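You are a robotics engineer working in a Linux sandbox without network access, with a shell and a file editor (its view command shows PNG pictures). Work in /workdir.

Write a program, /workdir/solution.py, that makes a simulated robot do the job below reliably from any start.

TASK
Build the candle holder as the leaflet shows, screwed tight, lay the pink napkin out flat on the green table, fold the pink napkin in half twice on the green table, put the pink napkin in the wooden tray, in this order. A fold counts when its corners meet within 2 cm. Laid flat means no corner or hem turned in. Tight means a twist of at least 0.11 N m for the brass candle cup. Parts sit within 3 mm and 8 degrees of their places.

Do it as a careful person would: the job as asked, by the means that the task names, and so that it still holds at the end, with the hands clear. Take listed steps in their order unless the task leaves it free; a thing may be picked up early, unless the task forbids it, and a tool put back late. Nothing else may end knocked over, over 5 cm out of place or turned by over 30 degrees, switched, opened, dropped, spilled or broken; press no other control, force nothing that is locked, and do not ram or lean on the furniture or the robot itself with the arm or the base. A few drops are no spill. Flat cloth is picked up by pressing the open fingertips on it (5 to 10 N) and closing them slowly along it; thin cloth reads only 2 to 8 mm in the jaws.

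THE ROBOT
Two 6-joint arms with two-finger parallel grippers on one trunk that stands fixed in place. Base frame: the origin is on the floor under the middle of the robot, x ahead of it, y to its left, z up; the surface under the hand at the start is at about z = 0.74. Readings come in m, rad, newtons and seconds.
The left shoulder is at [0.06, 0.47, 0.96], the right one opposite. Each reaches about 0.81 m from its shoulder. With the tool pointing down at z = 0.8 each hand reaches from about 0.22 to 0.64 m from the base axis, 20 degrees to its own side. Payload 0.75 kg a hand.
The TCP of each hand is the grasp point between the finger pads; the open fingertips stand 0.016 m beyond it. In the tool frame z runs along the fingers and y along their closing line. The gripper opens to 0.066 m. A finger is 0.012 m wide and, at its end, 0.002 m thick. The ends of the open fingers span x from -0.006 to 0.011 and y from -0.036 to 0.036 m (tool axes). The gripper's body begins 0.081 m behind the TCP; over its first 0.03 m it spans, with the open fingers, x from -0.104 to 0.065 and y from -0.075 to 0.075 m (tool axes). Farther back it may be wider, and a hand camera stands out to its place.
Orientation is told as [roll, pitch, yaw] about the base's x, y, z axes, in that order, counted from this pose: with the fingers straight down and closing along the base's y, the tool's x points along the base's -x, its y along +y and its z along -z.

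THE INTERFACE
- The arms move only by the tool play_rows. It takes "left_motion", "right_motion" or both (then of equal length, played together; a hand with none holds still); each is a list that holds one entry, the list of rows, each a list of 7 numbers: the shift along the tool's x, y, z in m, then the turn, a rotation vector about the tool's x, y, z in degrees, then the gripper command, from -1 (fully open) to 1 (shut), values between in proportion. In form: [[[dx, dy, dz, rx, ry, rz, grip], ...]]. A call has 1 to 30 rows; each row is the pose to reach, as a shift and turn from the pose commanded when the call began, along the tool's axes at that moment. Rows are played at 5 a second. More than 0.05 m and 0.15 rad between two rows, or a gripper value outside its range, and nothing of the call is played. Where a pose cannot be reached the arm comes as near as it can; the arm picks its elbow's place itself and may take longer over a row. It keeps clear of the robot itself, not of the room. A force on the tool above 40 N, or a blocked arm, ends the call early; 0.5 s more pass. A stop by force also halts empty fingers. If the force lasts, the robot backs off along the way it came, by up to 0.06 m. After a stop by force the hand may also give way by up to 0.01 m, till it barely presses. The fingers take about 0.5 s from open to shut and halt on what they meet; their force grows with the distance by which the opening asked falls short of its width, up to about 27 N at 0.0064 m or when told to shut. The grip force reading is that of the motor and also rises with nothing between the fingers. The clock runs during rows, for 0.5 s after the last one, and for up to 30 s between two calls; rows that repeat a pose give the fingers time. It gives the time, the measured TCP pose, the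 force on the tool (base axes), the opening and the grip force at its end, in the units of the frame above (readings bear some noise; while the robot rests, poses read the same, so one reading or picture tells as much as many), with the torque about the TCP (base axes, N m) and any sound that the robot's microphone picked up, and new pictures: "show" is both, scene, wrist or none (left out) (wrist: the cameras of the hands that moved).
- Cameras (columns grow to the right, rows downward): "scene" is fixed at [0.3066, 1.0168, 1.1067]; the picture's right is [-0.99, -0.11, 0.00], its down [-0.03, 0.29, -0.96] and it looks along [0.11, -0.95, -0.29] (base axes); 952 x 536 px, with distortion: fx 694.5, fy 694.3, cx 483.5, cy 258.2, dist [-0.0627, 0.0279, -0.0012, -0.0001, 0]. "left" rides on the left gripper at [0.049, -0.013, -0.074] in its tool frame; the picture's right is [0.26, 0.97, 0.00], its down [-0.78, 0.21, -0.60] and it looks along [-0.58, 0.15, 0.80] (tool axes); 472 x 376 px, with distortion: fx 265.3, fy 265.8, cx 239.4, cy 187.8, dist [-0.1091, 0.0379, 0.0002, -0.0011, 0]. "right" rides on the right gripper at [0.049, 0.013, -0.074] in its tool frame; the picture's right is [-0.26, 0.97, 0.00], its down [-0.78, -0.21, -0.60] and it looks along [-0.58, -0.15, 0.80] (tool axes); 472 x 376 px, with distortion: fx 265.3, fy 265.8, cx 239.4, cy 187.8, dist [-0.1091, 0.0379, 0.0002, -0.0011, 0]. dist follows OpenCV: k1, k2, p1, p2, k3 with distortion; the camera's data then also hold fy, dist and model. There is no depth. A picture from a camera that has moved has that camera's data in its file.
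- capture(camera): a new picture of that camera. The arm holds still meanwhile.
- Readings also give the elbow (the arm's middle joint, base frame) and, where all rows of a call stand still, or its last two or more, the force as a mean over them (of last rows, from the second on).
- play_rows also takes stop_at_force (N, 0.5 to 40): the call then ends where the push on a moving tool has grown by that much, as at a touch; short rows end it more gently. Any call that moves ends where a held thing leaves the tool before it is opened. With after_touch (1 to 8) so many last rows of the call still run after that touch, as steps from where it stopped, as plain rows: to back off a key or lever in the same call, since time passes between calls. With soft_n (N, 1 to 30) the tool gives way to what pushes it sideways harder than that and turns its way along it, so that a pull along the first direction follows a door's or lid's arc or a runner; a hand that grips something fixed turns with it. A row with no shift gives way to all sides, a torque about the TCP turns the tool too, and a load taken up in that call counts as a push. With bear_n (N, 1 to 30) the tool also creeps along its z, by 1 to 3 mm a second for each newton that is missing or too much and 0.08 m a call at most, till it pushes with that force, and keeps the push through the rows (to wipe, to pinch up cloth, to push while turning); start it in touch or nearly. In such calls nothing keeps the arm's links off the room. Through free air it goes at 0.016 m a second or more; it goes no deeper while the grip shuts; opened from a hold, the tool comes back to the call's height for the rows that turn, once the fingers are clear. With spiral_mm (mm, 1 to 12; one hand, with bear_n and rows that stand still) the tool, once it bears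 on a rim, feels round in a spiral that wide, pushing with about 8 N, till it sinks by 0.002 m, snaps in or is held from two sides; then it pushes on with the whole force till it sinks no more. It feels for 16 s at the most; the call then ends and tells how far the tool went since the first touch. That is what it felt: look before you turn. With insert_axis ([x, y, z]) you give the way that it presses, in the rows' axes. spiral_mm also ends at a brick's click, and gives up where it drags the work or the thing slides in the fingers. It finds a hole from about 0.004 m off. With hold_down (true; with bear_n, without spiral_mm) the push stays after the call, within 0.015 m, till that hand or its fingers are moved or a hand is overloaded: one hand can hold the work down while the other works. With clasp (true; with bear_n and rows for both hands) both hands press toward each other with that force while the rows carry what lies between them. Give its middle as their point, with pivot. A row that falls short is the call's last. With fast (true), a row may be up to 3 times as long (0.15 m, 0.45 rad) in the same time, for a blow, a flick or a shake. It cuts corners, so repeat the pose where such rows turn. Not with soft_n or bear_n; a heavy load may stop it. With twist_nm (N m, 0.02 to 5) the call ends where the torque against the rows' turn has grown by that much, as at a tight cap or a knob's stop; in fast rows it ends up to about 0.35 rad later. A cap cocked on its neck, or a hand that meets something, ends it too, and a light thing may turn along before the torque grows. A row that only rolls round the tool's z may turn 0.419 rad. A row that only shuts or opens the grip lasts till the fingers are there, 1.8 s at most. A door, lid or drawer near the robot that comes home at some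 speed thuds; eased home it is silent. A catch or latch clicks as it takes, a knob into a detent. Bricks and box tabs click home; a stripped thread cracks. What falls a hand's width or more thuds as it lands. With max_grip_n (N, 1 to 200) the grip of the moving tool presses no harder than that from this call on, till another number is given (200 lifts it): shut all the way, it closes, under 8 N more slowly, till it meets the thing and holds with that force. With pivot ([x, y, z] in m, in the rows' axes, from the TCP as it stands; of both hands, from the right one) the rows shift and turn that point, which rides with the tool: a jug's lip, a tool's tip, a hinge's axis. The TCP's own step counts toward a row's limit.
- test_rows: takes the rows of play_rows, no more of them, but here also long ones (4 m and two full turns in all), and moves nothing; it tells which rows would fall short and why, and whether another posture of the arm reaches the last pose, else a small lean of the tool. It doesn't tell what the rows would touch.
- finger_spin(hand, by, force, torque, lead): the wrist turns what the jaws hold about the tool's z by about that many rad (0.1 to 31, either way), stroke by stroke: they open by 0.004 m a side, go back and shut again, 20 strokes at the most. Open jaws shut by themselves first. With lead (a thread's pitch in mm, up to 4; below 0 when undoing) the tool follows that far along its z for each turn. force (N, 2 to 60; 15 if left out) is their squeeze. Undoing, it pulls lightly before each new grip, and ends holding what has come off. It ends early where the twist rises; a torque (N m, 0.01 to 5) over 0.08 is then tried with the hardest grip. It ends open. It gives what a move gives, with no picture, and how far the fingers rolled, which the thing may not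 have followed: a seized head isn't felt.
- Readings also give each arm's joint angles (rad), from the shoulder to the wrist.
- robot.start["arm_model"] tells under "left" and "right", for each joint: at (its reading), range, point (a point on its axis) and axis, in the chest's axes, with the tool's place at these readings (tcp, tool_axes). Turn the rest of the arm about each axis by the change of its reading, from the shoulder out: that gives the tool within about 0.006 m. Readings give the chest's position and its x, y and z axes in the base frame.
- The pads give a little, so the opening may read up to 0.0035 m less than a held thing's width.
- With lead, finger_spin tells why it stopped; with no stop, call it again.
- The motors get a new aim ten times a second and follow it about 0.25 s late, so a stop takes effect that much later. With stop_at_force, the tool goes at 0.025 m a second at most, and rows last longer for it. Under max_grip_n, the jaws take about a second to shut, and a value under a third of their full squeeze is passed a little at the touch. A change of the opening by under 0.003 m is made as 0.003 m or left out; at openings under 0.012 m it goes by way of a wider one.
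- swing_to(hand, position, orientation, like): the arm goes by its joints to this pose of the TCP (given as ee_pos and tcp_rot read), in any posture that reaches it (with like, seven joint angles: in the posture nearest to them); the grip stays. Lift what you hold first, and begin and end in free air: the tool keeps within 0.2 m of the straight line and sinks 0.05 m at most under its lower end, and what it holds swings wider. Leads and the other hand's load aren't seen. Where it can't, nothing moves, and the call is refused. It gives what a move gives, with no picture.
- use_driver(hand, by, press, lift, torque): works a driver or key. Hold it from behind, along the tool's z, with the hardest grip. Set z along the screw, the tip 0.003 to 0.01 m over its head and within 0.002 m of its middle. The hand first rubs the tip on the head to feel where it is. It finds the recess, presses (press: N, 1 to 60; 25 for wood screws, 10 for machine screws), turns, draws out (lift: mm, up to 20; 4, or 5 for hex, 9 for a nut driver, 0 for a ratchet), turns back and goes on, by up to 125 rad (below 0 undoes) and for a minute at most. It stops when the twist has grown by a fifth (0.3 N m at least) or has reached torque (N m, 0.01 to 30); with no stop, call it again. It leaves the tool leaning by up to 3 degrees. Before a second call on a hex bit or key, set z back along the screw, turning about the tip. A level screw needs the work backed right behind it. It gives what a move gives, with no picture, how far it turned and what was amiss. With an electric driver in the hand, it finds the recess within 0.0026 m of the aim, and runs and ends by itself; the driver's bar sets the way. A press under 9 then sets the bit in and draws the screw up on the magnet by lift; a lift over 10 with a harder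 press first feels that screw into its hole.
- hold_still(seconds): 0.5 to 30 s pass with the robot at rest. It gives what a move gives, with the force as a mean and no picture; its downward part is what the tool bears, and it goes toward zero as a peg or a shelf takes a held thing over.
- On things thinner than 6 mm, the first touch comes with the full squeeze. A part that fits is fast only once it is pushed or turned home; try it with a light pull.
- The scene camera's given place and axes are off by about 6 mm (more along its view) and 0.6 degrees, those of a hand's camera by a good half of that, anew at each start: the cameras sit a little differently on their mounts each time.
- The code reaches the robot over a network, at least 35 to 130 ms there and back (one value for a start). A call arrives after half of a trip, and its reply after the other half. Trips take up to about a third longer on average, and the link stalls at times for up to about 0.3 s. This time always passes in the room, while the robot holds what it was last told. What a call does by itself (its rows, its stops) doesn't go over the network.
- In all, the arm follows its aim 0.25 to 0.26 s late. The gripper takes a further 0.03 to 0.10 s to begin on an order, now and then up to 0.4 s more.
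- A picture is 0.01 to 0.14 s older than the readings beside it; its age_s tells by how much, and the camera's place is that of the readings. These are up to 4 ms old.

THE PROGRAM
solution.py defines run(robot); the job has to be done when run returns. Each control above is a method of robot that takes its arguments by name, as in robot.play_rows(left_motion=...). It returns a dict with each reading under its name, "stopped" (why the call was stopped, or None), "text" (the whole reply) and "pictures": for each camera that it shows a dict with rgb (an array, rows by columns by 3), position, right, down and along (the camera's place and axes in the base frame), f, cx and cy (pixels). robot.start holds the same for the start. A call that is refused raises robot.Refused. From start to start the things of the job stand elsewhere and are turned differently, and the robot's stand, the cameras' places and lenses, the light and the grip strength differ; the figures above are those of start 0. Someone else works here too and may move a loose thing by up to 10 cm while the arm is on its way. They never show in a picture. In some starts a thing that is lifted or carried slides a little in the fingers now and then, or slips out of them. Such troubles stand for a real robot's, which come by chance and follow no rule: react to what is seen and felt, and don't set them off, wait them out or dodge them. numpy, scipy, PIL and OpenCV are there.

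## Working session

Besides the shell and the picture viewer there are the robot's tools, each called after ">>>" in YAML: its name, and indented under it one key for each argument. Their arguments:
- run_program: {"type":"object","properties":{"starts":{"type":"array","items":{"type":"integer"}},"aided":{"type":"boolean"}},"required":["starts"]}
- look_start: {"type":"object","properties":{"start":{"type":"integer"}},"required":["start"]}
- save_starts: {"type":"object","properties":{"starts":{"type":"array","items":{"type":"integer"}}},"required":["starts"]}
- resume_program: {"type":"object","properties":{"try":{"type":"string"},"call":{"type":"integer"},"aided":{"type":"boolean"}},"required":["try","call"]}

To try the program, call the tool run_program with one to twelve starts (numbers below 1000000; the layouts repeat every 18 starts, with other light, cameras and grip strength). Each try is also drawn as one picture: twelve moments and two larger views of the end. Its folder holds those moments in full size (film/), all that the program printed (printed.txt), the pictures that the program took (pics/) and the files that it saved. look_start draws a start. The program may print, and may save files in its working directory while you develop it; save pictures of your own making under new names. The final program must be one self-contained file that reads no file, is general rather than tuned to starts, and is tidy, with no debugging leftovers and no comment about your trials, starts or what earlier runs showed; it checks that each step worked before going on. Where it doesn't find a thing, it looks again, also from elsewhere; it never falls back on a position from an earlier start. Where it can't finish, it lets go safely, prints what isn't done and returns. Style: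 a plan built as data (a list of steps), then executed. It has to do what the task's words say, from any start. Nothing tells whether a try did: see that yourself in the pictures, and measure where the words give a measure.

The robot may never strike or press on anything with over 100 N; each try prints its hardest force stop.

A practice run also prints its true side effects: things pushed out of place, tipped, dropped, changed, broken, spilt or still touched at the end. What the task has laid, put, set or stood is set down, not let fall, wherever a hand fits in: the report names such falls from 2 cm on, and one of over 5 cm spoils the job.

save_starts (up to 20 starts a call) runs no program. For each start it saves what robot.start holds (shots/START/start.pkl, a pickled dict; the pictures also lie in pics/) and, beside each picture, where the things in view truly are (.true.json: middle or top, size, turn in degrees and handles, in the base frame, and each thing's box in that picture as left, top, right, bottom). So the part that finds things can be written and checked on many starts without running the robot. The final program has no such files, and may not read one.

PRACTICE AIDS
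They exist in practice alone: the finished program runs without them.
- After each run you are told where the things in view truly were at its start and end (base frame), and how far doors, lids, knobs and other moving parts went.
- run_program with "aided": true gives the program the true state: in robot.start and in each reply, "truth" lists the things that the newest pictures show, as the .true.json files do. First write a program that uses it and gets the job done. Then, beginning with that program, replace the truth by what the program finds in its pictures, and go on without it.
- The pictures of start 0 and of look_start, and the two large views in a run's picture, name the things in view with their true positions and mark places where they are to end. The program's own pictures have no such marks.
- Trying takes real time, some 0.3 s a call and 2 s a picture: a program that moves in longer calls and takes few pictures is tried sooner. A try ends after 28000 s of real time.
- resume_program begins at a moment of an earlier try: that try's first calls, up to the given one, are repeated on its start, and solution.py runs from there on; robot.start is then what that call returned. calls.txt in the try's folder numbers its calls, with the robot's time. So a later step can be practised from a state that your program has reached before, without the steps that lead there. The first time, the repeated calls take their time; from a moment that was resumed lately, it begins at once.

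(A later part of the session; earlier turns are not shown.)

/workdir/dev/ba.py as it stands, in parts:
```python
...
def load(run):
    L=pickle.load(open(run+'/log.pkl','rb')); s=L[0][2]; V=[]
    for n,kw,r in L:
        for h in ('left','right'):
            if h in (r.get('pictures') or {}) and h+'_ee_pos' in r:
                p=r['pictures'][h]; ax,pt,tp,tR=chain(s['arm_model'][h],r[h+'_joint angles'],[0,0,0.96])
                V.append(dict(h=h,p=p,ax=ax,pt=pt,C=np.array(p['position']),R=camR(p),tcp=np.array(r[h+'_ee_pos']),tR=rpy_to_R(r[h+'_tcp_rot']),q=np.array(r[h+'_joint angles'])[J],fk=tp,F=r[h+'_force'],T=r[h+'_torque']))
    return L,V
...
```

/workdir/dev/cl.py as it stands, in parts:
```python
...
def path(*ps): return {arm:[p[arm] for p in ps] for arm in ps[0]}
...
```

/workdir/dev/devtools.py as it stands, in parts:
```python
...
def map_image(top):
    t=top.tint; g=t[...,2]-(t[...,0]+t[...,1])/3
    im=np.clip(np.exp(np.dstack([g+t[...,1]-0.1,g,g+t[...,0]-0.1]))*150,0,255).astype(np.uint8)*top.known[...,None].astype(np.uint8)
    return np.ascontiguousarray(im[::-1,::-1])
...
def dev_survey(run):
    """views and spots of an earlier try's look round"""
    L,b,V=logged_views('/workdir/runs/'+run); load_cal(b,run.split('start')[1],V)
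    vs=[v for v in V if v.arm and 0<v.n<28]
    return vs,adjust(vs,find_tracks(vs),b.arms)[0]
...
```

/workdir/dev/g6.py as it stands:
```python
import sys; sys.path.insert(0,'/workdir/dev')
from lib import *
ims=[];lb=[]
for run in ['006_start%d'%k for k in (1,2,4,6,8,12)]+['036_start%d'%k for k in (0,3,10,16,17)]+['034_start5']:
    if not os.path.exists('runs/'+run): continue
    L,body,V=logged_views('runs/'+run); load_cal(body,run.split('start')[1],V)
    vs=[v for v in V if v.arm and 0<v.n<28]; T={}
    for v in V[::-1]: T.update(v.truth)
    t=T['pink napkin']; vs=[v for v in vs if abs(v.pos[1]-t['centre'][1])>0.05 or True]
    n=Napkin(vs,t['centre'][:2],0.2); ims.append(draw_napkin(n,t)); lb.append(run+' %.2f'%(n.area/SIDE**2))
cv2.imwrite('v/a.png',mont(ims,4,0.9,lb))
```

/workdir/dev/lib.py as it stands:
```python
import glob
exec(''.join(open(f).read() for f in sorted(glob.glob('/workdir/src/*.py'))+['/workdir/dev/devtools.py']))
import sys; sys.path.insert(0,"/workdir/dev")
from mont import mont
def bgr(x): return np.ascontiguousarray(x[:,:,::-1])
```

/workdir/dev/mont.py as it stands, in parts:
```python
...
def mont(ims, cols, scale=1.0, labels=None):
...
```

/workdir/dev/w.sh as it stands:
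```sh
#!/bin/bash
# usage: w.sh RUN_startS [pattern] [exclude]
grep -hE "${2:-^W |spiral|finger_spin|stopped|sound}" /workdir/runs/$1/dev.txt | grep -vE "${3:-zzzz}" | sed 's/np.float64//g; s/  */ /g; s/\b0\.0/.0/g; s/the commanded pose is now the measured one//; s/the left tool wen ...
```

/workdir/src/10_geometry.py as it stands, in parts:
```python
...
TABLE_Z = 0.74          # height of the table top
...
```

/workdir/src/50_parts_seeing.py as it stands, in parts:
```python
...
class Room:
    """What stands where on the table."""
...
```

```bash
cd /workdir && python3 dev/g6.py; for r in 014 015 016 017; do echo == $r; dev/w.sh ${r}_start11 'LOOK|PINCH|DRAG' | head -40; done | cut -c1-220
```

```text
== 014
LOOK begin 4 0.799 0.8 0.758 [[0.569, 0.127, 0.741], [0.598, -0.187, 0.741], [0.354, -0.19, 0.741], [0.373, 0.125, 0.741]] [0.58, 0.48, 0.32, 0.22]
PINCH left F 11.4 11.26 w .0152 off [-.0005 .0004 -.0006] [-.001 -.002 -.0001]
PINCH right F 17.8 16.17 w .016 off [.0018 .0009 .0025] [.0018 .0075 .003 ]
DRAG spread [array([-.0182, .0209, -.0018]), array([-.0192, -.0173, -.001 ])]
LOOK far 29 0.741 0.74 0.759 [[0.594, 0.124, 0.741], [0.584, -0.195, 0.742], [0.386, -0.201, 0.741], [0.388, 0.116, 0.741]] [0.48, 0.33, 0.31, .01]
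DRAG left [ 8.4 -11. 7.8] [-.0301 .0433 .0006] [-.0333 .0528]
DRAG right [-12.5 1.9 17. ] [ .0192 -.0174 .0001] [ .0333 -.0528]
LOOK diag 38 0.801 0.82 0.748 [[0.624, .077, 0.741], [0.605, -0.239, 0.741], [0.361, -0.192, 0.741], [0.387, 0.12, 0.741]] [0.81, 0.68, 0.38, 0.37]
DRAG left [ 9.7 -11.9 9.4] [.0245 .0165 .0008] [.0407 .0416]
DRAG right [ 6.8 7. 13.4] [-.0347 -.0313 .0002] [-.0407 -.0416]
LOOK diag 47 0.77 0.8 0.754 [[0.646, 0.114, 0.741], [0.609, -0.201, 0.741], [0.362, -0.208, 0.741], [0.397, 0.108, 0.741]] [0.58, 0.37, 0.33, 0.27]
== 015
LOOK begin 4 0.778 0.8 0.754 [[0.646, 0.114, 0.741], [0.609, -0.201, 0.741], [0.362, -0.208, 0.741], [0.397, 0.108, 0.741]] [0.67, 0.48, 0.44, 0.41]
PINCH left F 9.5 10.11 w .0148 off [.0009 0. .0009] [-.0008 -.0026 .0014]
PINCH right F 19.8 17.83 w .0156 off [ .0024 -.0004 .0024] [.0048 .0017 .0029]
DRAG spread [(array([ .0143, .0198, -.0003]), (13.9), (0.7427661394522326)), (array([ .019 , -.0216, -.0003]), (16.3), (0.7439738520023634))]
LOOK far 26 0.846 0.82 0.767 [[0.62, 0.115, 0.741], [0.613, -0.178, 0.741], [0.375, -0.24, 0.741], [0.309, .076, 0.742]] [0.94, 0.11, .06, .04]
== 016
LOOK begin 4 0.843 0.82 0.767 [[0.62, 0.115, 0.741], [0.613, -0.178, 0.741], [0.375, -0.24, 0.741], [0.309, .076, 0.742]] [0.95, 0.15, 0.1, .08]
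DRAG 0 [array([-.0006, .0003, -.0018]), array([-.0032, .001 , -.001 ])] [1, 2]
LOOK sq 13 0.923 0.91 0.76 [[0.62, 0.109, 0.741], [0.613, -0.188, 0.741], [0.291, -0.205, 0.741], [0.303, 0.112, 0.742]] [0.94, 0.81, 0.53, .02]
DRAG 0 [array([-.0049, -.0001, .0012]), array([-.0004, -.0085, -.0025])] [0, 2]
DRAG 1 [array([ .0008, -.0024, .001 ]), array([ .0004, -.0031, -.0027])] [-3, 2]
LOOK sq 23 0.998 0.99 0.753 [[0.613, 0.113, 0.741], [0.608, -0.202, 0.741], [0.284, -0.198, 0.741], [0.291, 0.128, 0.743]] [0.8, 0.71, 0.42, .04]
PINCH left F 8.0 9.79 w .0019 off [ .0003 .0003 -.002 ] [-.0004 -.0004 -.0018]
PINCH right F 14.1 14.01 w .0023 off [.0009 .0013 .0012] [ .0025 -.0002 .0013]
LOOK fold1 37 0.518 0.51 0.755 [[0.517, .092, 0.748], [0.442, -0.208, 0.742], [0.437, -0.213, 0.741], [0.519, 0.104, 0.741]] [0.9, 0.89, 0.6, .04]
PINCH left F 10.6 12.22 w .0046 off [-.0006 -.0041 .0017] [ .0019 -.0024 .0015]
PINCH right F 13.5 12.72 w .0019 off [.001 .0019 .0021] [.0026 .0025 .0019]
LOOK fold2 51 0.249 0.27 0.779 [[0.485, .006, 0.741], [0.474, -.051, 0.741], [0.399, -.052, 0.741], [0.41, .025, 0.741]] [0.82, 0.59, 0.42, 0.19]
== 017
PINCH right F 19.6 18.4 w .0281 off [-.0006 .0014 .0016] [.001 .0023 .0022]
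PINCH right F 26.0 23.55 w .0076 off [.0033 .0042 .002 ] [.004 .0097 .0022]
PINCH right F 19.7 17.66 w .0068 off [.0011 .0041 .0023] [.0044 .0056 .0025]
PINCH right F 13.5 11.66 w .0068 off [.0013 .0021 .0018] [.0023 .0045 .0018]
PINCH right F 18.9 17.54 w .0091 off [.0028 .0021 .0018] [.0003 .0068 .0019]
LOOK end 64 0.413 0.42 0.78 [[0.54, .037, 0.743], [0.493, -0.187, 0.742], [0.501, -0.183, 0.741], [0.535, .017, 0.741]] [0.82, 0.71, 0.54, 0.39]
```

View /workdir/v/a.png

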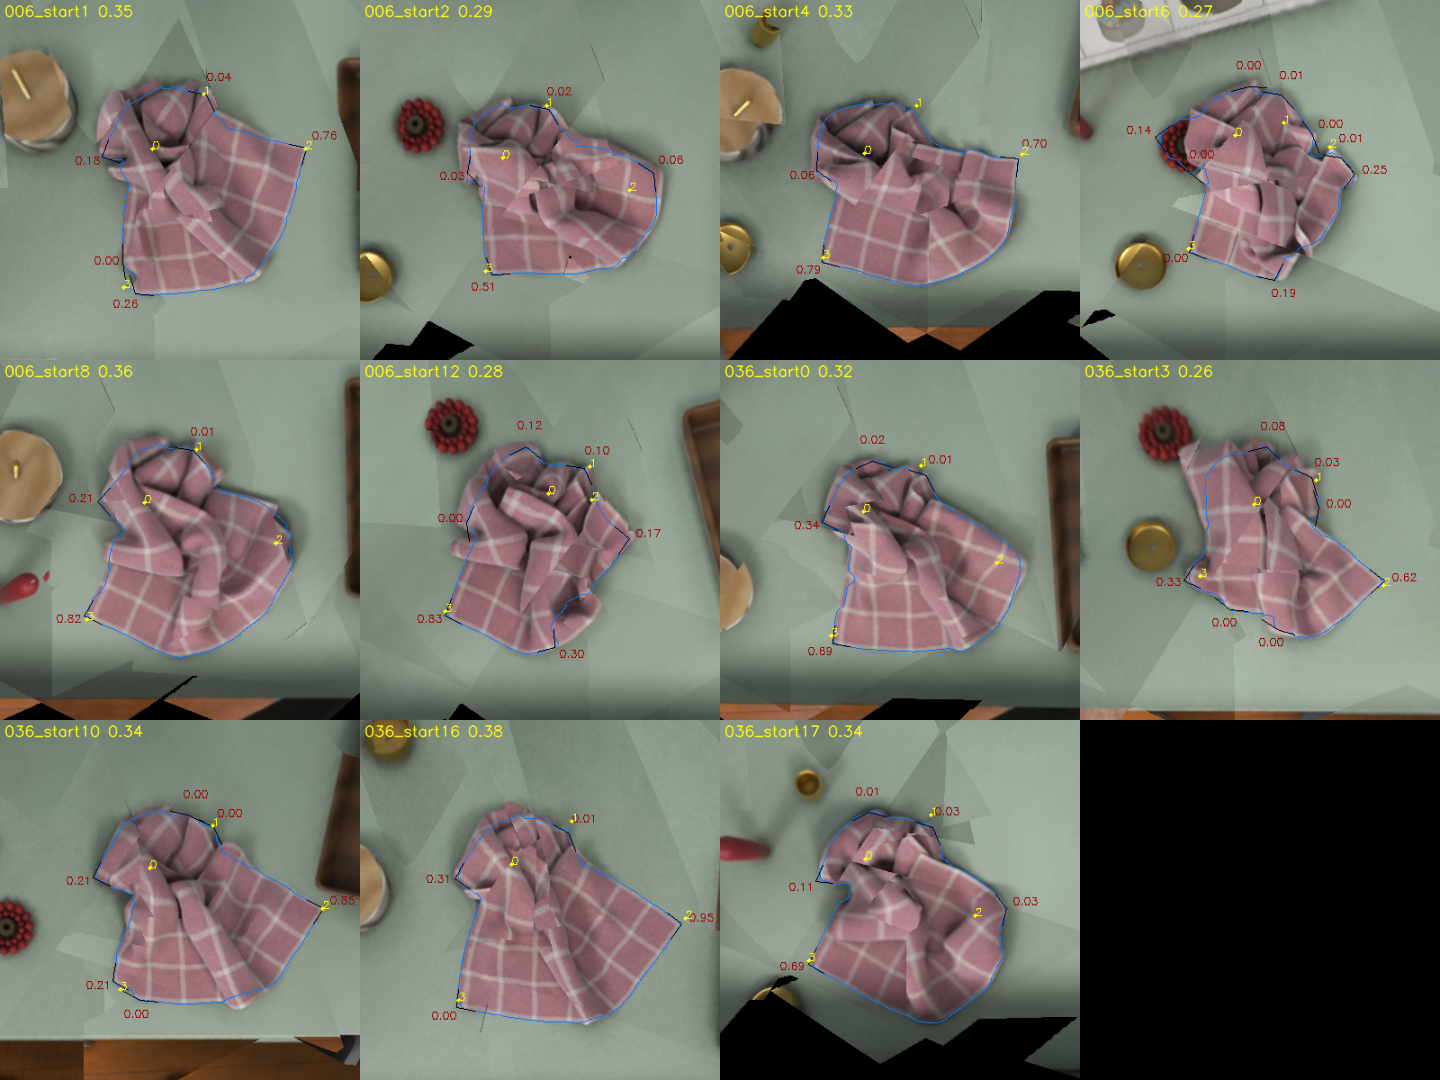

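```bash
cd /workdir && cat dev/mont.py dev/lib.py; cat > dev/g8.py <<'E'
import sys; sys.path.insert(0,'/workdir/dev')
from lib import *
import glob
fs=[]
for r in sys.argv[2:]: fs+=sorted(glob.glob(f'runs/{r}/nap*.png'))
ims=[cv2.imread(f) for f in fs]
cv2.imwrite('v/a.png',mont(ims,int(sys.argv[1]),1500/600/int(sys.argv[1]),[f[5:-4].replace('_start','s').replace('/nap',' ') for f in fs]))
E
python3 dev/g8.py 6 '007_*' '008_*' '009_*' '010_*' 011_* '013_*' '015_*' '016_*'; cat dev/x4.py
```

```text
import sys, cv2, numpy as np, os
def mont(ims, cols, scale=1.0, labels=None):
    out=[]
    for i,im in enumerate(ims):
        im=cv2.resize(im,None,fx=scale,fy=scale,interpolation=cv2.INTER_CUBIC if scale>1 else cv2.INTER_AREA) if scale!=1 else im.copy()
        if labels: cv2.putText(im,str(labels[i]),(4,16),cv2.FONT_HERSHEY_SIMPLEX,0.5,(0,255,255),1,cv2.LINE_AA)
        out.append(im)
    h=max(i.shape[0] for i in out); w=max(i.shape[1] for i in out)
    rows=(len(out)+cols-1)//cols
    W=np.zeros((rows*h,cols*w,3),np.uint8)
    for i,im in enumerate(out):
        W[(i//cols)*h:(i//cols)*h+im.shape[0],(i%cols)*w:(i%cols)*w+im.shape[1]]=im
    return W
if __name__=='__main__':
    out,cols,scale=sys.argv[1],int(sys.argv[2]),float(sys.argv[3]); fs=sys.argv[4:]
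    cv2.imwrite(out,mont([cv2.imread(f) for f in fs],cols,scale,[os.path.basename(f)[:-4] for f in fs]))
import glob
exec(''.join(open(f).read() for f in sorted(glob.glob('/workdir/src/*.py'))+['/workdir/dev/devtools.py']))
import sys; sys.path.insert(0,"/workdir/dev")
from mont import mont
def bgr(x): return np.ascontiguousarray(x[:,:,::-1])
def run(robot):
    robot,body,front,y0=setup(robot); L,R=body.arms; y0-=0.03
    def both(x,h,sep,lean=0.0): return {a:a.reaching(at((x,y0+a.side*sep/2),h),tilt(attitude(-a.side*math.pi/2),lean)) for a in body.arms}
    sep=0.28; xe=0.345
    body.move(path(both(0.45,0.31,sep),both(xe+0.27,0.31,sep)),speed=0.15,rest=2,grip=1)
    body.move(path(*[both(xe+0.27-0.28*s,0.29-0.25*s,sep,-0.35*s) for s in (0.1,0.25,0.5,0.75,1)],both(xe,0.006,sep,-0.35)),speed=0.15); body.view(L); body.view(R)
    spread(body,both(xe,0.001,sep),(-1,0),0.06)
    centre=np.array([0.43,y0]); n=look(body,centre,'pass1')
    for k in range(2):
        if n.area/SIDE**2>0.975: break
        nl,nr,fl,fr=quad(n); way=unit(nl+nr-fl-fr); ax=unit(nl-nr)
        drag(body,{L:flat_pose(L,nl-way*0.012-ax*0.02,-math.pi/2),R:flat_pose(R,nr-way*0.012+ax*0.02,math.pi/2)},{L:way*0.04,R:way*0.04}) if min(nl[0],nr[0])>0.29 else drag(body,{L:drag_pose(L,fl+way*0.015-ax*0.02,-way*0.05,-0.7),R:drag_pose(R,fr+way*0.015+ax*0.02,-way*0.05,0.7)},{L:-way*0.05,R:-way*0.05})
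        n=look(body,centre,'polish')
    nl,nr,fl,fr=quad(n); ax=unit(nl+fl-nr-fr)
    ps={L:flat_pose(L,(nl+fl)/2-ax*0.016,heading(-ax)),R:flat_pose(R,(nr+fr)/2+ax*0.016,heading(ax))}
    pinch(body,ps,0.045); say('W',robot.truth['pink napkin']['own_corners']); body.view(); say('W',robot.truth['pink napkin']['own_corners'])
    sep=norm(L.tip-R.tip); x=(L.tip[0]+R.tip[0])/2
    body.move(path(both(x,0.17,sep),both(0.50,0.16,sep,0.2)),speed=0.1,grip=1,rest=2); body.view(); say('W',L.width,R.width,robot.truth['pink napkin']['own_corners'])
    body.move(path(both(0.46,0.13,sep,0.3),both(0.34,0.015,sep,0.6)),speed=0.12); body.view(L)
    body.still(body.arms,[0.4,0]); body.move({a:[(a.pos+[-0.01,0,0.06],a.rot)] for a in body.arms},speed=0.1)
    n=look(body,centre,'fold1'); body.view()
    nl,nr,fl,fr=quad(n); ax=unit(nl+fl-nr-fr); c=(nl+nr+fl+fr)/4
    body.go(L,park_pose(L))
    pinch(body,{R:flat_pose(R,c,heading(ax)-math.pi/2)},0.045); body.view(); say('W',robot.truth['pink napkin']['own_corners'])
    def one(y,h,lean=0): return R.reaching(at((c[0],c[1]+y),h),tilt(attitude(0),lean,(-1,0,0)))
    body.go(R,one(0,0.17),one(0.06,0.16,0.2),speed=0.1,grip=1,rest=2); body.view(); say('W',R.width,robot.truth['pink napkin']['own_corners'])
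    body.go(R,one(0.02,0.13,0.3),one(-0.10,0.015,0.6),speed=0.12); body.view(R)
    body.still([R],[0.4,0]); body.go(R,(R.pos+[0,-0.02,0.06],R.rot),speed=0.1)
    n=look(body,centre,'fold2'); body.view()
```

View /workdir/v/a.png

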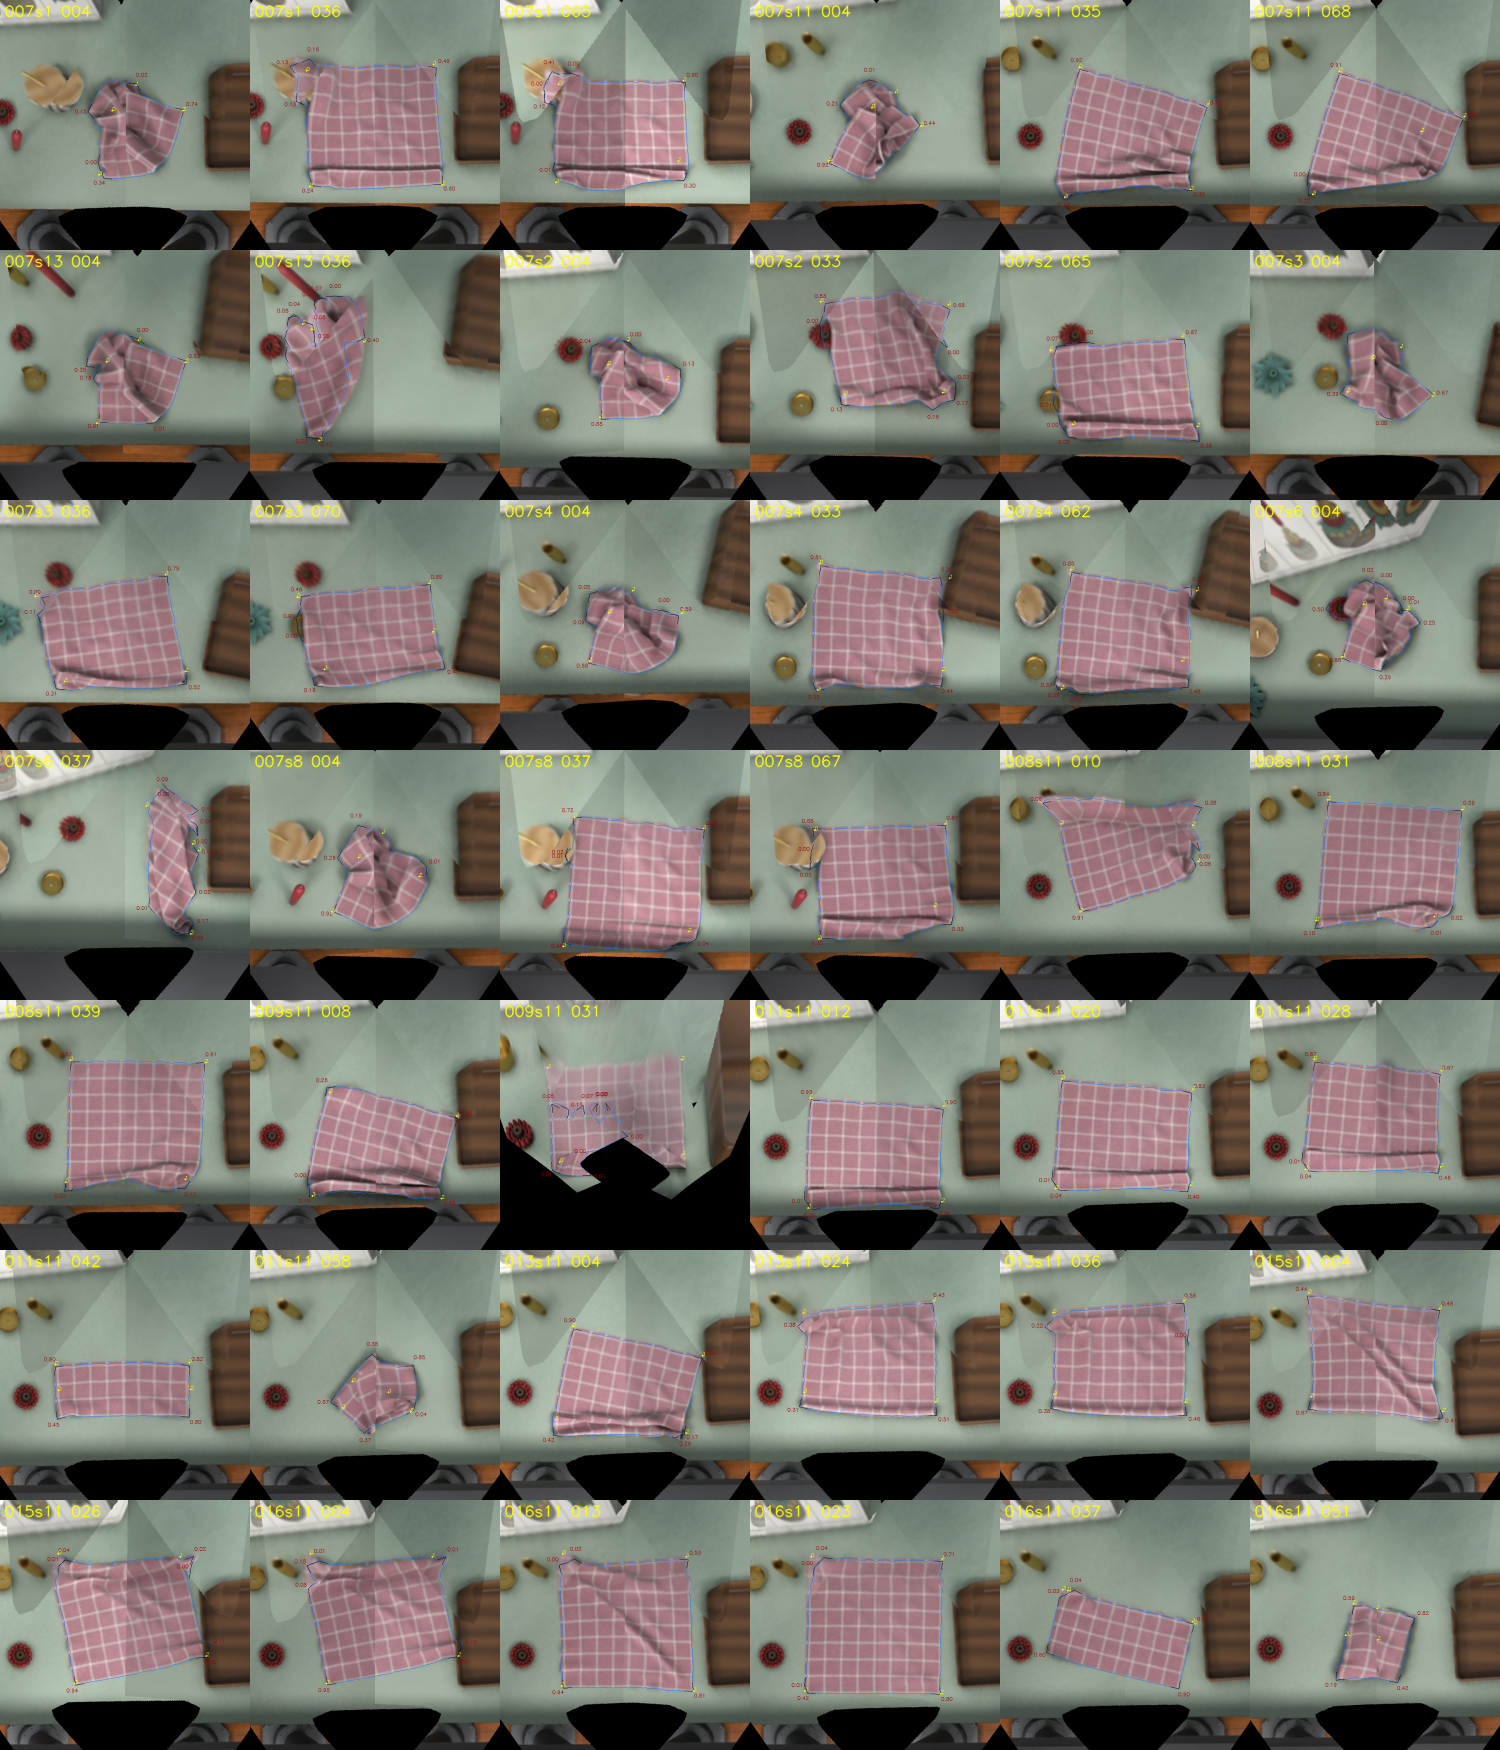

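```bash
cd /workdir && for r in 018 019 020 021 022 023 024 025 026 027 028 029 030 031 033; do echo == $r $(head -c 0 /dev/null); W=200 dev/w.sh ${r}_start11 'LOOK|PINCH (left|right)' | tail -3; done; python3 dev/g8.py 5 '019_*' '02[0-9]_*' '03[0-3]_*'; tail -30 runs/028_start11/printed.txt; ls runs/028_start11
```

```text
== 018
PINCH right F 11.3 12.28 w .0042 off [-.0001 .0014 .0019] [.0012 .0018 .0019]
PINCH right F 3.1 3.7 w .0395 off [-.0363 -.0375 .0026] [-.0365 -.0375 .0027]
PINCH right F 8.1 -2.7 w .0 off [-0. -.0002 .0015] [.0006 .0018 .0036]
== 019
PINCH right F 12.0 13.02 w .0068 off [-0. .0008 .002 ] [.0026 .0007 .0017]
PINCH right F 1.8 4.45 w .0019 off [-.0431 -.0458 .0048] [-.0447 -.0476 .0024]
PINCH right F 13.3 -3.0 w .0011 off [ .0009 -.0005 .0014] [ .0018 -.0001 .0024]
== 020
PINCH left F 20.9 14.11 w .0049 off [ .0003 .0007 -.0015] [-.002 -.0017 -.001 ]
PINCH right F 16.6 16.34 w .0163 off [ .0019 -.0012 .0017] [.0034 .0018 .0024]
PINCH right F 28.1 29.6 w .0019 off [.0019 .0029 .0014] [.0042 .0028 .0014]
== 021
PINCH left F 28.1 23.07 w .0065 off [-.0005 .0009 -.0016] [-.0003 .0015 -.0015]
PINCH right F 27.7 28.54 w .0509 off [ .0017 -.0008 .0016] [.002 .0011 .002 ]
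PINCH right F 24.9 24.02 w .008 off [.0029 .0024 .0014] [.0047 .0048 .0015]
== 022
PINCH left w .008 .0076 off [ .0005 -.0011 -.0002]
PINCH right w .0099 .003 off [-.0008 .0009 .0024]
LOOK fold2 18 0.254 0.27 0.765 [[0.481, -.031, 0.747], [0.489, -.042, 0.741], [0.486, -.015, 0.741], [0.48, -.01, 0.741]] [0.52, 0.46, 0.42, 0.1]
== 023
== 024
== 025
PINCH left w .0065 .0023 off [ .0025 -0. -.0003]
PINCH right w .0053 .0027 off [0. .0008 .0019]
LOOK fold2 29 0.254 0.27 0.76 [[0.48, -.029, 0.746], [0.487, -.044, 0.741], [0.487, -.019, 0.741], [0.477, -.007, 0.741]] [0.58, 0.49, 0.21, 0.14]
== 026
PINCH left w .0255 .0027 off [-.0013 .0044 .0022]
PINCH right w .0255 .0034 off [-.0032 -.0004 .003 ]
LOOK fold2 26 0.261 0.28 0.757 [[0.48, -.03, 0.747], [0.493, -.045, 0.741], [0.489, -.012, 0.741], [0.477, -.005, 0.741]] [0.68, 0.43, 0.29, 0.24]
== 027
PINCH left w .0236 .0049 off [-.0019 .0009 .0071]
PINCH right w .0232 .0034 off [-.0037 -.0002 .0043]
LOOK fold2 26 0.254 0.27 0.769 [[0.472, -.041, 0.747], [0.478, -.048, 0.741], [0.474, -.021, 0.741], [0.468, -.016, 0.741]] [0.54, 0.54, 0.48, 0.4]
== 028
PINCH left w .0167 .0027 off [ .0004 -.0009 .012 ]
PINCH right w .0167 .003 off [-.0001 0. .01 ]
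LOOK fold2 25 0.252 0.27 0.759 [[0.469, -.03, 0.748], [0.476, -.043, 0.741], [0.47, -.015, 0.741], [0.465, -.007, 0.741]] [0.79, 0.41, 0.38, 0.24]
== 029
PINCH left w .022 .0027 off [ .005 -.0102 .0258]
PINCH right w .0213 .0027 off [.0086 .0091 .0278]
LOOK fold2 26 0.303 0.32 0.782 [[0.443, -.007, 0.744], [0.474, -.034, 0.741], [0.319, -.04, 0.74], [0.318, .064, 0.741]] [0.35, 0.23, 0.12, .03]
== 030
PINCH left w .0171 .0027 off [-.0006 .0005 .002 ]
PINCH right w .0175 .0118 off [-.0015 -.0009 .0058]
LOOK fold2 26 0.323 0.34 0.771 [[0.459, -.015, 0.743], [0.477, -.039, 0.741], [0.388, -.001, 0.741], [0.333, .065, 0.741]] [0.82, 0.51, 0.22, 0.1]
== 031
LOOK end 16 0.254 0.27 0.759 [[0.47, -.031, 0.748], [0.476, -.042, 0.741], [0.47, -.015, 0.741], [0.462, -.008, 0.741]] [0.8, 0.35, 0.3, 0.25]
== 033
calls.txt
dev.txt
film
film.png
log.pkl
nap025.png
pics
printed.txt
solution.py
```

View /workdir/v/a.png

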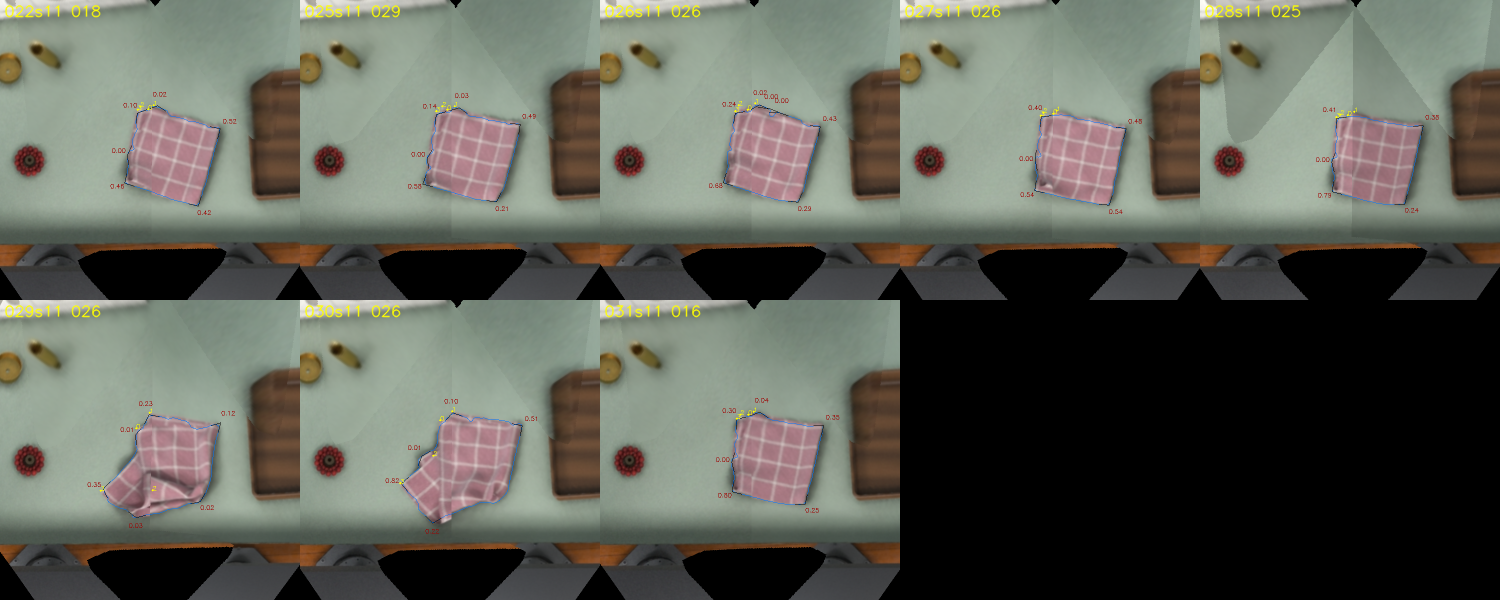

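```bash
cd /workdir && cat > dev/g7.py <<'E'
import json,glob
for k in range(18):
    T={}
    for f in glob.glob(f'shots/{k}/pics/*.true.json'):
        d=json.load(open(f))
        for t in (d if isinstance(d,list) else d.get('things',d)):
            if isinstance(t,dict): T[t['name']]=t
    l=[t for n,t in T.items() if 'leaf' in n and 'collar' not in n or 'stand' in n or 'card' in n]
    print(k,[{a:b for a,b in t.items() if a!='box'} for t in l], list(T) if k==0 else '')
E
python3 dev/g7.py | cut -c1-330; cat > dev/g9.py <<'E'
import sys; sys.path.insert(0,'/workdir/dev')
from lib import *
out={}
ims=[];lb=[]
for run in ['006_start%d'%k for k in (1,2,4,6,8,11,12,13)]+['036_start%d'%k for k in (0,3,10,16,17)]:
    vs,spots=dev_survey(run); room=Room(vs,spots); b=room.leaflet
    k=int(run.split('start')[1]); out[k]=(b.middle,b.axes,b.half) if b else None
    if b:
        up=b.axes[:,1]*np.sign(b.axes[2,1]); foot=b.middle-up*(b.middle[2]-TABLE_Z)/up[2]
        print(run,b.middle,b.half,'up',up,'foot',(foot+b.axes[:,0]*b.half[0])[:2],(foot-b.axes[:,0]*b.half[0])[:2])
    ims.append(map_image(room.map)); lb.append(run)
pickle.dump(out,open('v/leaflets.pkl','wb'))
cv2.imwrite('v/a.png',mont(ims,5,1.0,lb))
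E
python3 dev/g9.py
```

```text
0 [] ['birch foot', 'teal leaf collar', 'red berry ring', 'brass drip dish', 'short red candle', 'brass candle cup', 'pink napkin', 'green table', 'wooden tray']
1 [] 
2 [{'name': 'candle holder leaflet', 'centre': [0.77, 0.264, 0.873], 'size': [0.42, 0.193, 0.265], 'yaw': -85.0, 'tilt': 0, 'foot_top_z': [0.74, 1.005]}] 
3 [] 
4 [{'name': 'candle holder leaflet', 'centre': [0.766, 0.241, 0.873], 'size': [0.42, 0.193, 0.265], 'yaw': -82.0, 'tilt': 0, 'foot_top_z': [0.74, 1.005]}] 
5 [] 
6 [{'name': 'candle holder leaflet', 'centre': [0.677, 0.095, 0.873], 'size': [0.42, 0.193, 0.265], 'yaw': -74.0, 'tilt': 0, 'foot_top_z': [0.74, 1.005]}] 
7 [{'name': 'candle holder leaflet', 'centre': [0.768, 0.224, 0.873], 'size': [0.42, 0.193, 0.265], 'yaw': -79.0, 'tilt': 0, 'foot_top_z': [0.74, 1.005]}] 
8 [] 
9 [] 
10 [] 
11 [] 
12 [] 
13 [{'name': 'candle holder leaflet', 'centre': [0.771, 0.312, 0.873], 'size': [0.42, 0.193, 0.265], 'yaw': -94.0, 'tilt': 0, 'foot_top_z': [0.74, 1.005]}] 
14 [{'name': 'candle holder leaflet', 'centre': [0.781, 0.272, 0.873], 'size': [0.42, 0.193, 0.265], 'yaw': -90.0, 'tilt': 0, 'foot_top_z': [0.74, 1.005]}] 
15 [] 
16 [] 
17 [{'name': 'candle holder leaflet', 'centre': [0.719, 0.246, 0.873], 'size': [0.42, 0.193, 0.265], 'yaw': -90.0, 'tilt': 0, 'foot_top_z': [0.74, 1.005]}] 
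006_start1 [0.7756 0.2438 0.8751] [0.2191 0.1986 0.0052] up [0.4955 0.0238 0.8683] foot [0.6879 0.4589] [0.709  0.0212]
006_start2 [0.7354 0.2591 0.8535] [0.2166 0.173  0.005 ] up [0.5001 0.0345 0.8653] foot [0.6847 0.0385] [0.6549 0.4707]
006_start4 [0.7282 0.2431 0.8452] [0.2121 0.165  0.0051] up [0.5034 0.0768 0.8606] foot [0.6987 0.0241] [0.6347 0.4434]
006_start6 [0.6569 0.0879 0.8749] [0.2116 0.1965 0.0042] up [0.4886 0.1394 0.8613] foot [ 0.6384 -0.1374] [0.5223 0.2695]
006_start8 [0.7492 0.155  0.8437] [0.2232 0.1631 0.0051] up [0.5024 0.0038 0.8646] foot [ 0.6907 -0.0686] [0.6873 0.3777]Traceback (most recent call last):
  File "/workdir/dev/g9.py", line 6, in <module>
    vs,spots=dev_survey(run); room=Room(vs,spots); b=room.leaflet
             ~~~~~~~~~~^^^^^
  File "<string>", line 1717, in dev_survey
  File "<string>", line 750, in adjust
IndexError: arrays used as indices must be of integer (or boolean) type
```

View /workdir/v/a.png

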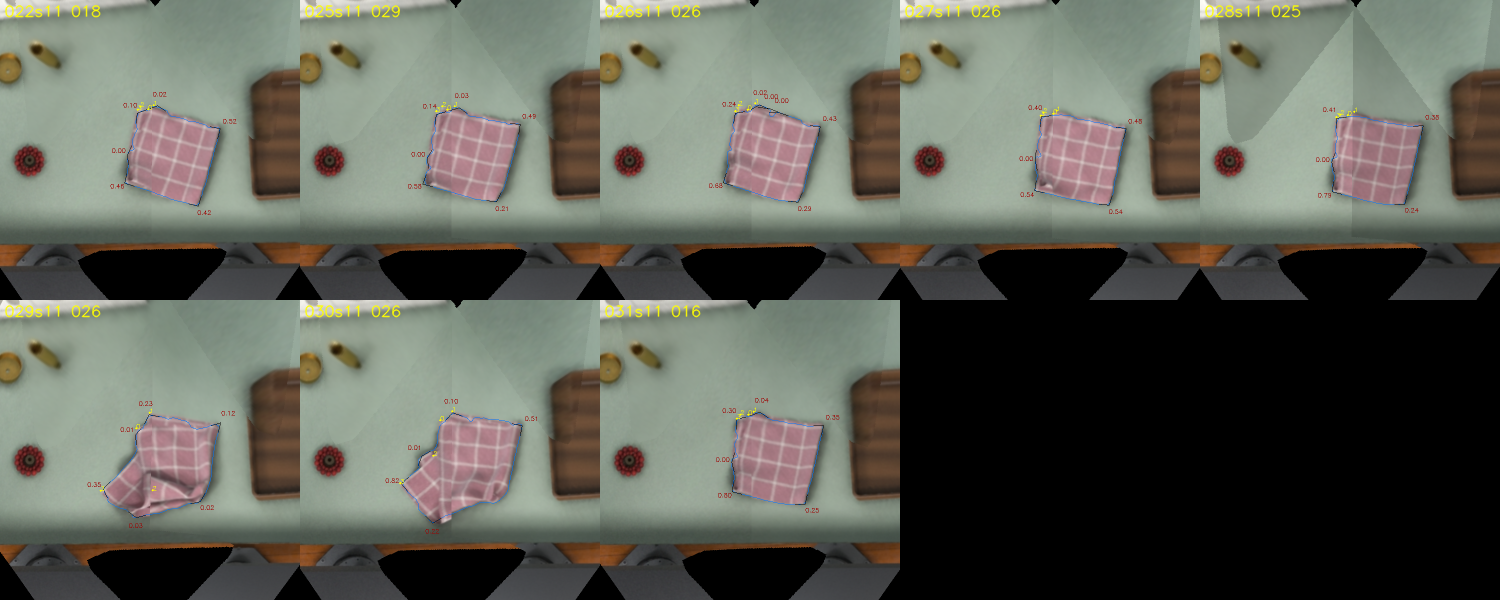

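```bash
cd /workdir && for d in runs/00[3-7]_* runs/03[2-6]_*; do echo -n "$d:$(grep -c 'capture' $d/dev.txt 2>/dev/null):$(head -c 300 $d/dev.txt | grep -o 't=[0-9.]*' | head -1) "; done; echo; cat > dev/g9.py <<'E'
import sys; sys.path.insert(0,'/workdir/dev')
from lib import *
ims=[];lb=[]
for run in ['006_start%d'%k for k in (1,2,4,6,8,12)]+['036_start%d'%k for k in (0,3,10,16,17)]+['004_start11','004_start13','003_start15']:
  try:
    vs,spots=dev_survey(run); room=Room(vs,spots); b=room.leaflet
    k=int(run.split('start')[1]); pickle.dump(spots,open(f'v/spots_{run}.pkl','wb'))
    if b:
        up=b.axes[:,1]*np.sign(b.axes[2,1]); foot=b.middle-up*(b.middle[2]-TABLE_Z)/up[2]
        print(run,'foot',(foot+b.axes[:,0]*b.half[0])[:2],(foot-b.axes[:,0]*b.half[0])[:2])
    ims.append(map_image(room.map)); lb.append(run)
  except Exception as e: print(run,e)
cv2.imwrite('v/a.png',mont(ims,5,1.0,lb))
E
python3 dev/g9.py
```

```text
runs/003_start15:: runs/003_start16:: runs/003_start2:: runs/003_start6:: runs/004_start10:33:t=1.8 runs/004_start11:33:t=2.2 runs/004_start13:33:t=2.4 runs/005_start10:36:t=2.2 runs/005_start11:36:t=2.4 runs/005_start13:36:t=2.8 runs/006_start1:18:t=2.0 runs/006_start10:3:t=3.2 runs/006_start11:3:t=3.5 runs/006_start12:18:t=2.2 runs/006_start13:3:t=3.2 runs/006_start2:18:t=2.2 runs/006_start3:18:t=1.8 runs/006_start4:18:t=2.5 runs/006_start6:18:t=1.8 runs/006_start8:18:t=2.0 runs/007_start1:19:t=3.2 runs/007_start11:19:t=3.4 runs/007_start13:11:t=3.2 runs/007_start2:19:t=3.2 runs/007_start3:19:t=3.4 runs/007_start4:19:t=3.2 runs/007_start6:11:t=3.1 runs/007_start8:19:t=3.3 runs/032_start11:52:t=2.2 runs/032_start16:40:t=1.8 runs/032_start2:47:t=2.2 runs/033_start11:6:t=203.9 runs/034_start11:19:t=203.4 runs/035_start11:23:t=264.8 runs/036_start0:59:t=2.0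 runs/036_start10:49:t=1.8 runs/036_start16:39:t=1.8 runs/036_start17:70:t=2.0 runs/036_start3:93:t=1.9 
006_start1 foot [0.6879 0.4589] [0.709  0.0212]
006_start2 foot [0.6847 0.0385] [0.6549 0.4707]
006_start4 foot [0.6987 0.0241] [0.6347 0.4434]
006_start6 foot [ 0.6384 -0.1374] [0.5223 0.2695]
006_start8 foot [ 0.6907 -0.0686] [0.6873 0.3777]
006_start12 foot [0.6755 0.5255] [0.67   0.0955]
036_start0 foot [0.6662 0.3972] [ 0.6268 -0.034 ]
036_start3 foot [ 0.6911 -0.0155] [0.6936 0.4094]
036_start10 foot [ 0.7885 -0.023 ] [0.7582 0.4158]
036_start16 foot [ 0.7268 -0.0835] [0.7226 0.3484]
036_start17 foot [0.6118 0.0254] [0.6142 0.4561]
004_start11 foot [0.6381 0.3963] [ 0.6865 -0.0322]
004_start13 foot [ 0.6397 -0.1488] [0.6878 0.527 ]
003_start15 [Errno 2] No such file or directory: '/workdir/dev/cal/15.pkl'head: cannot open 'runs/003_start15/dev.txt' for reading: No such file or directory
head: cannot open 'runs/003_start16/dev.txt' for reading: No such file or directory
head: cannot open 'runs/003_start2/dev.txt' for reading: No such file or directory
head: cannot open 'runs/003_start6/dev.txt' for reading: No such file or directory
```

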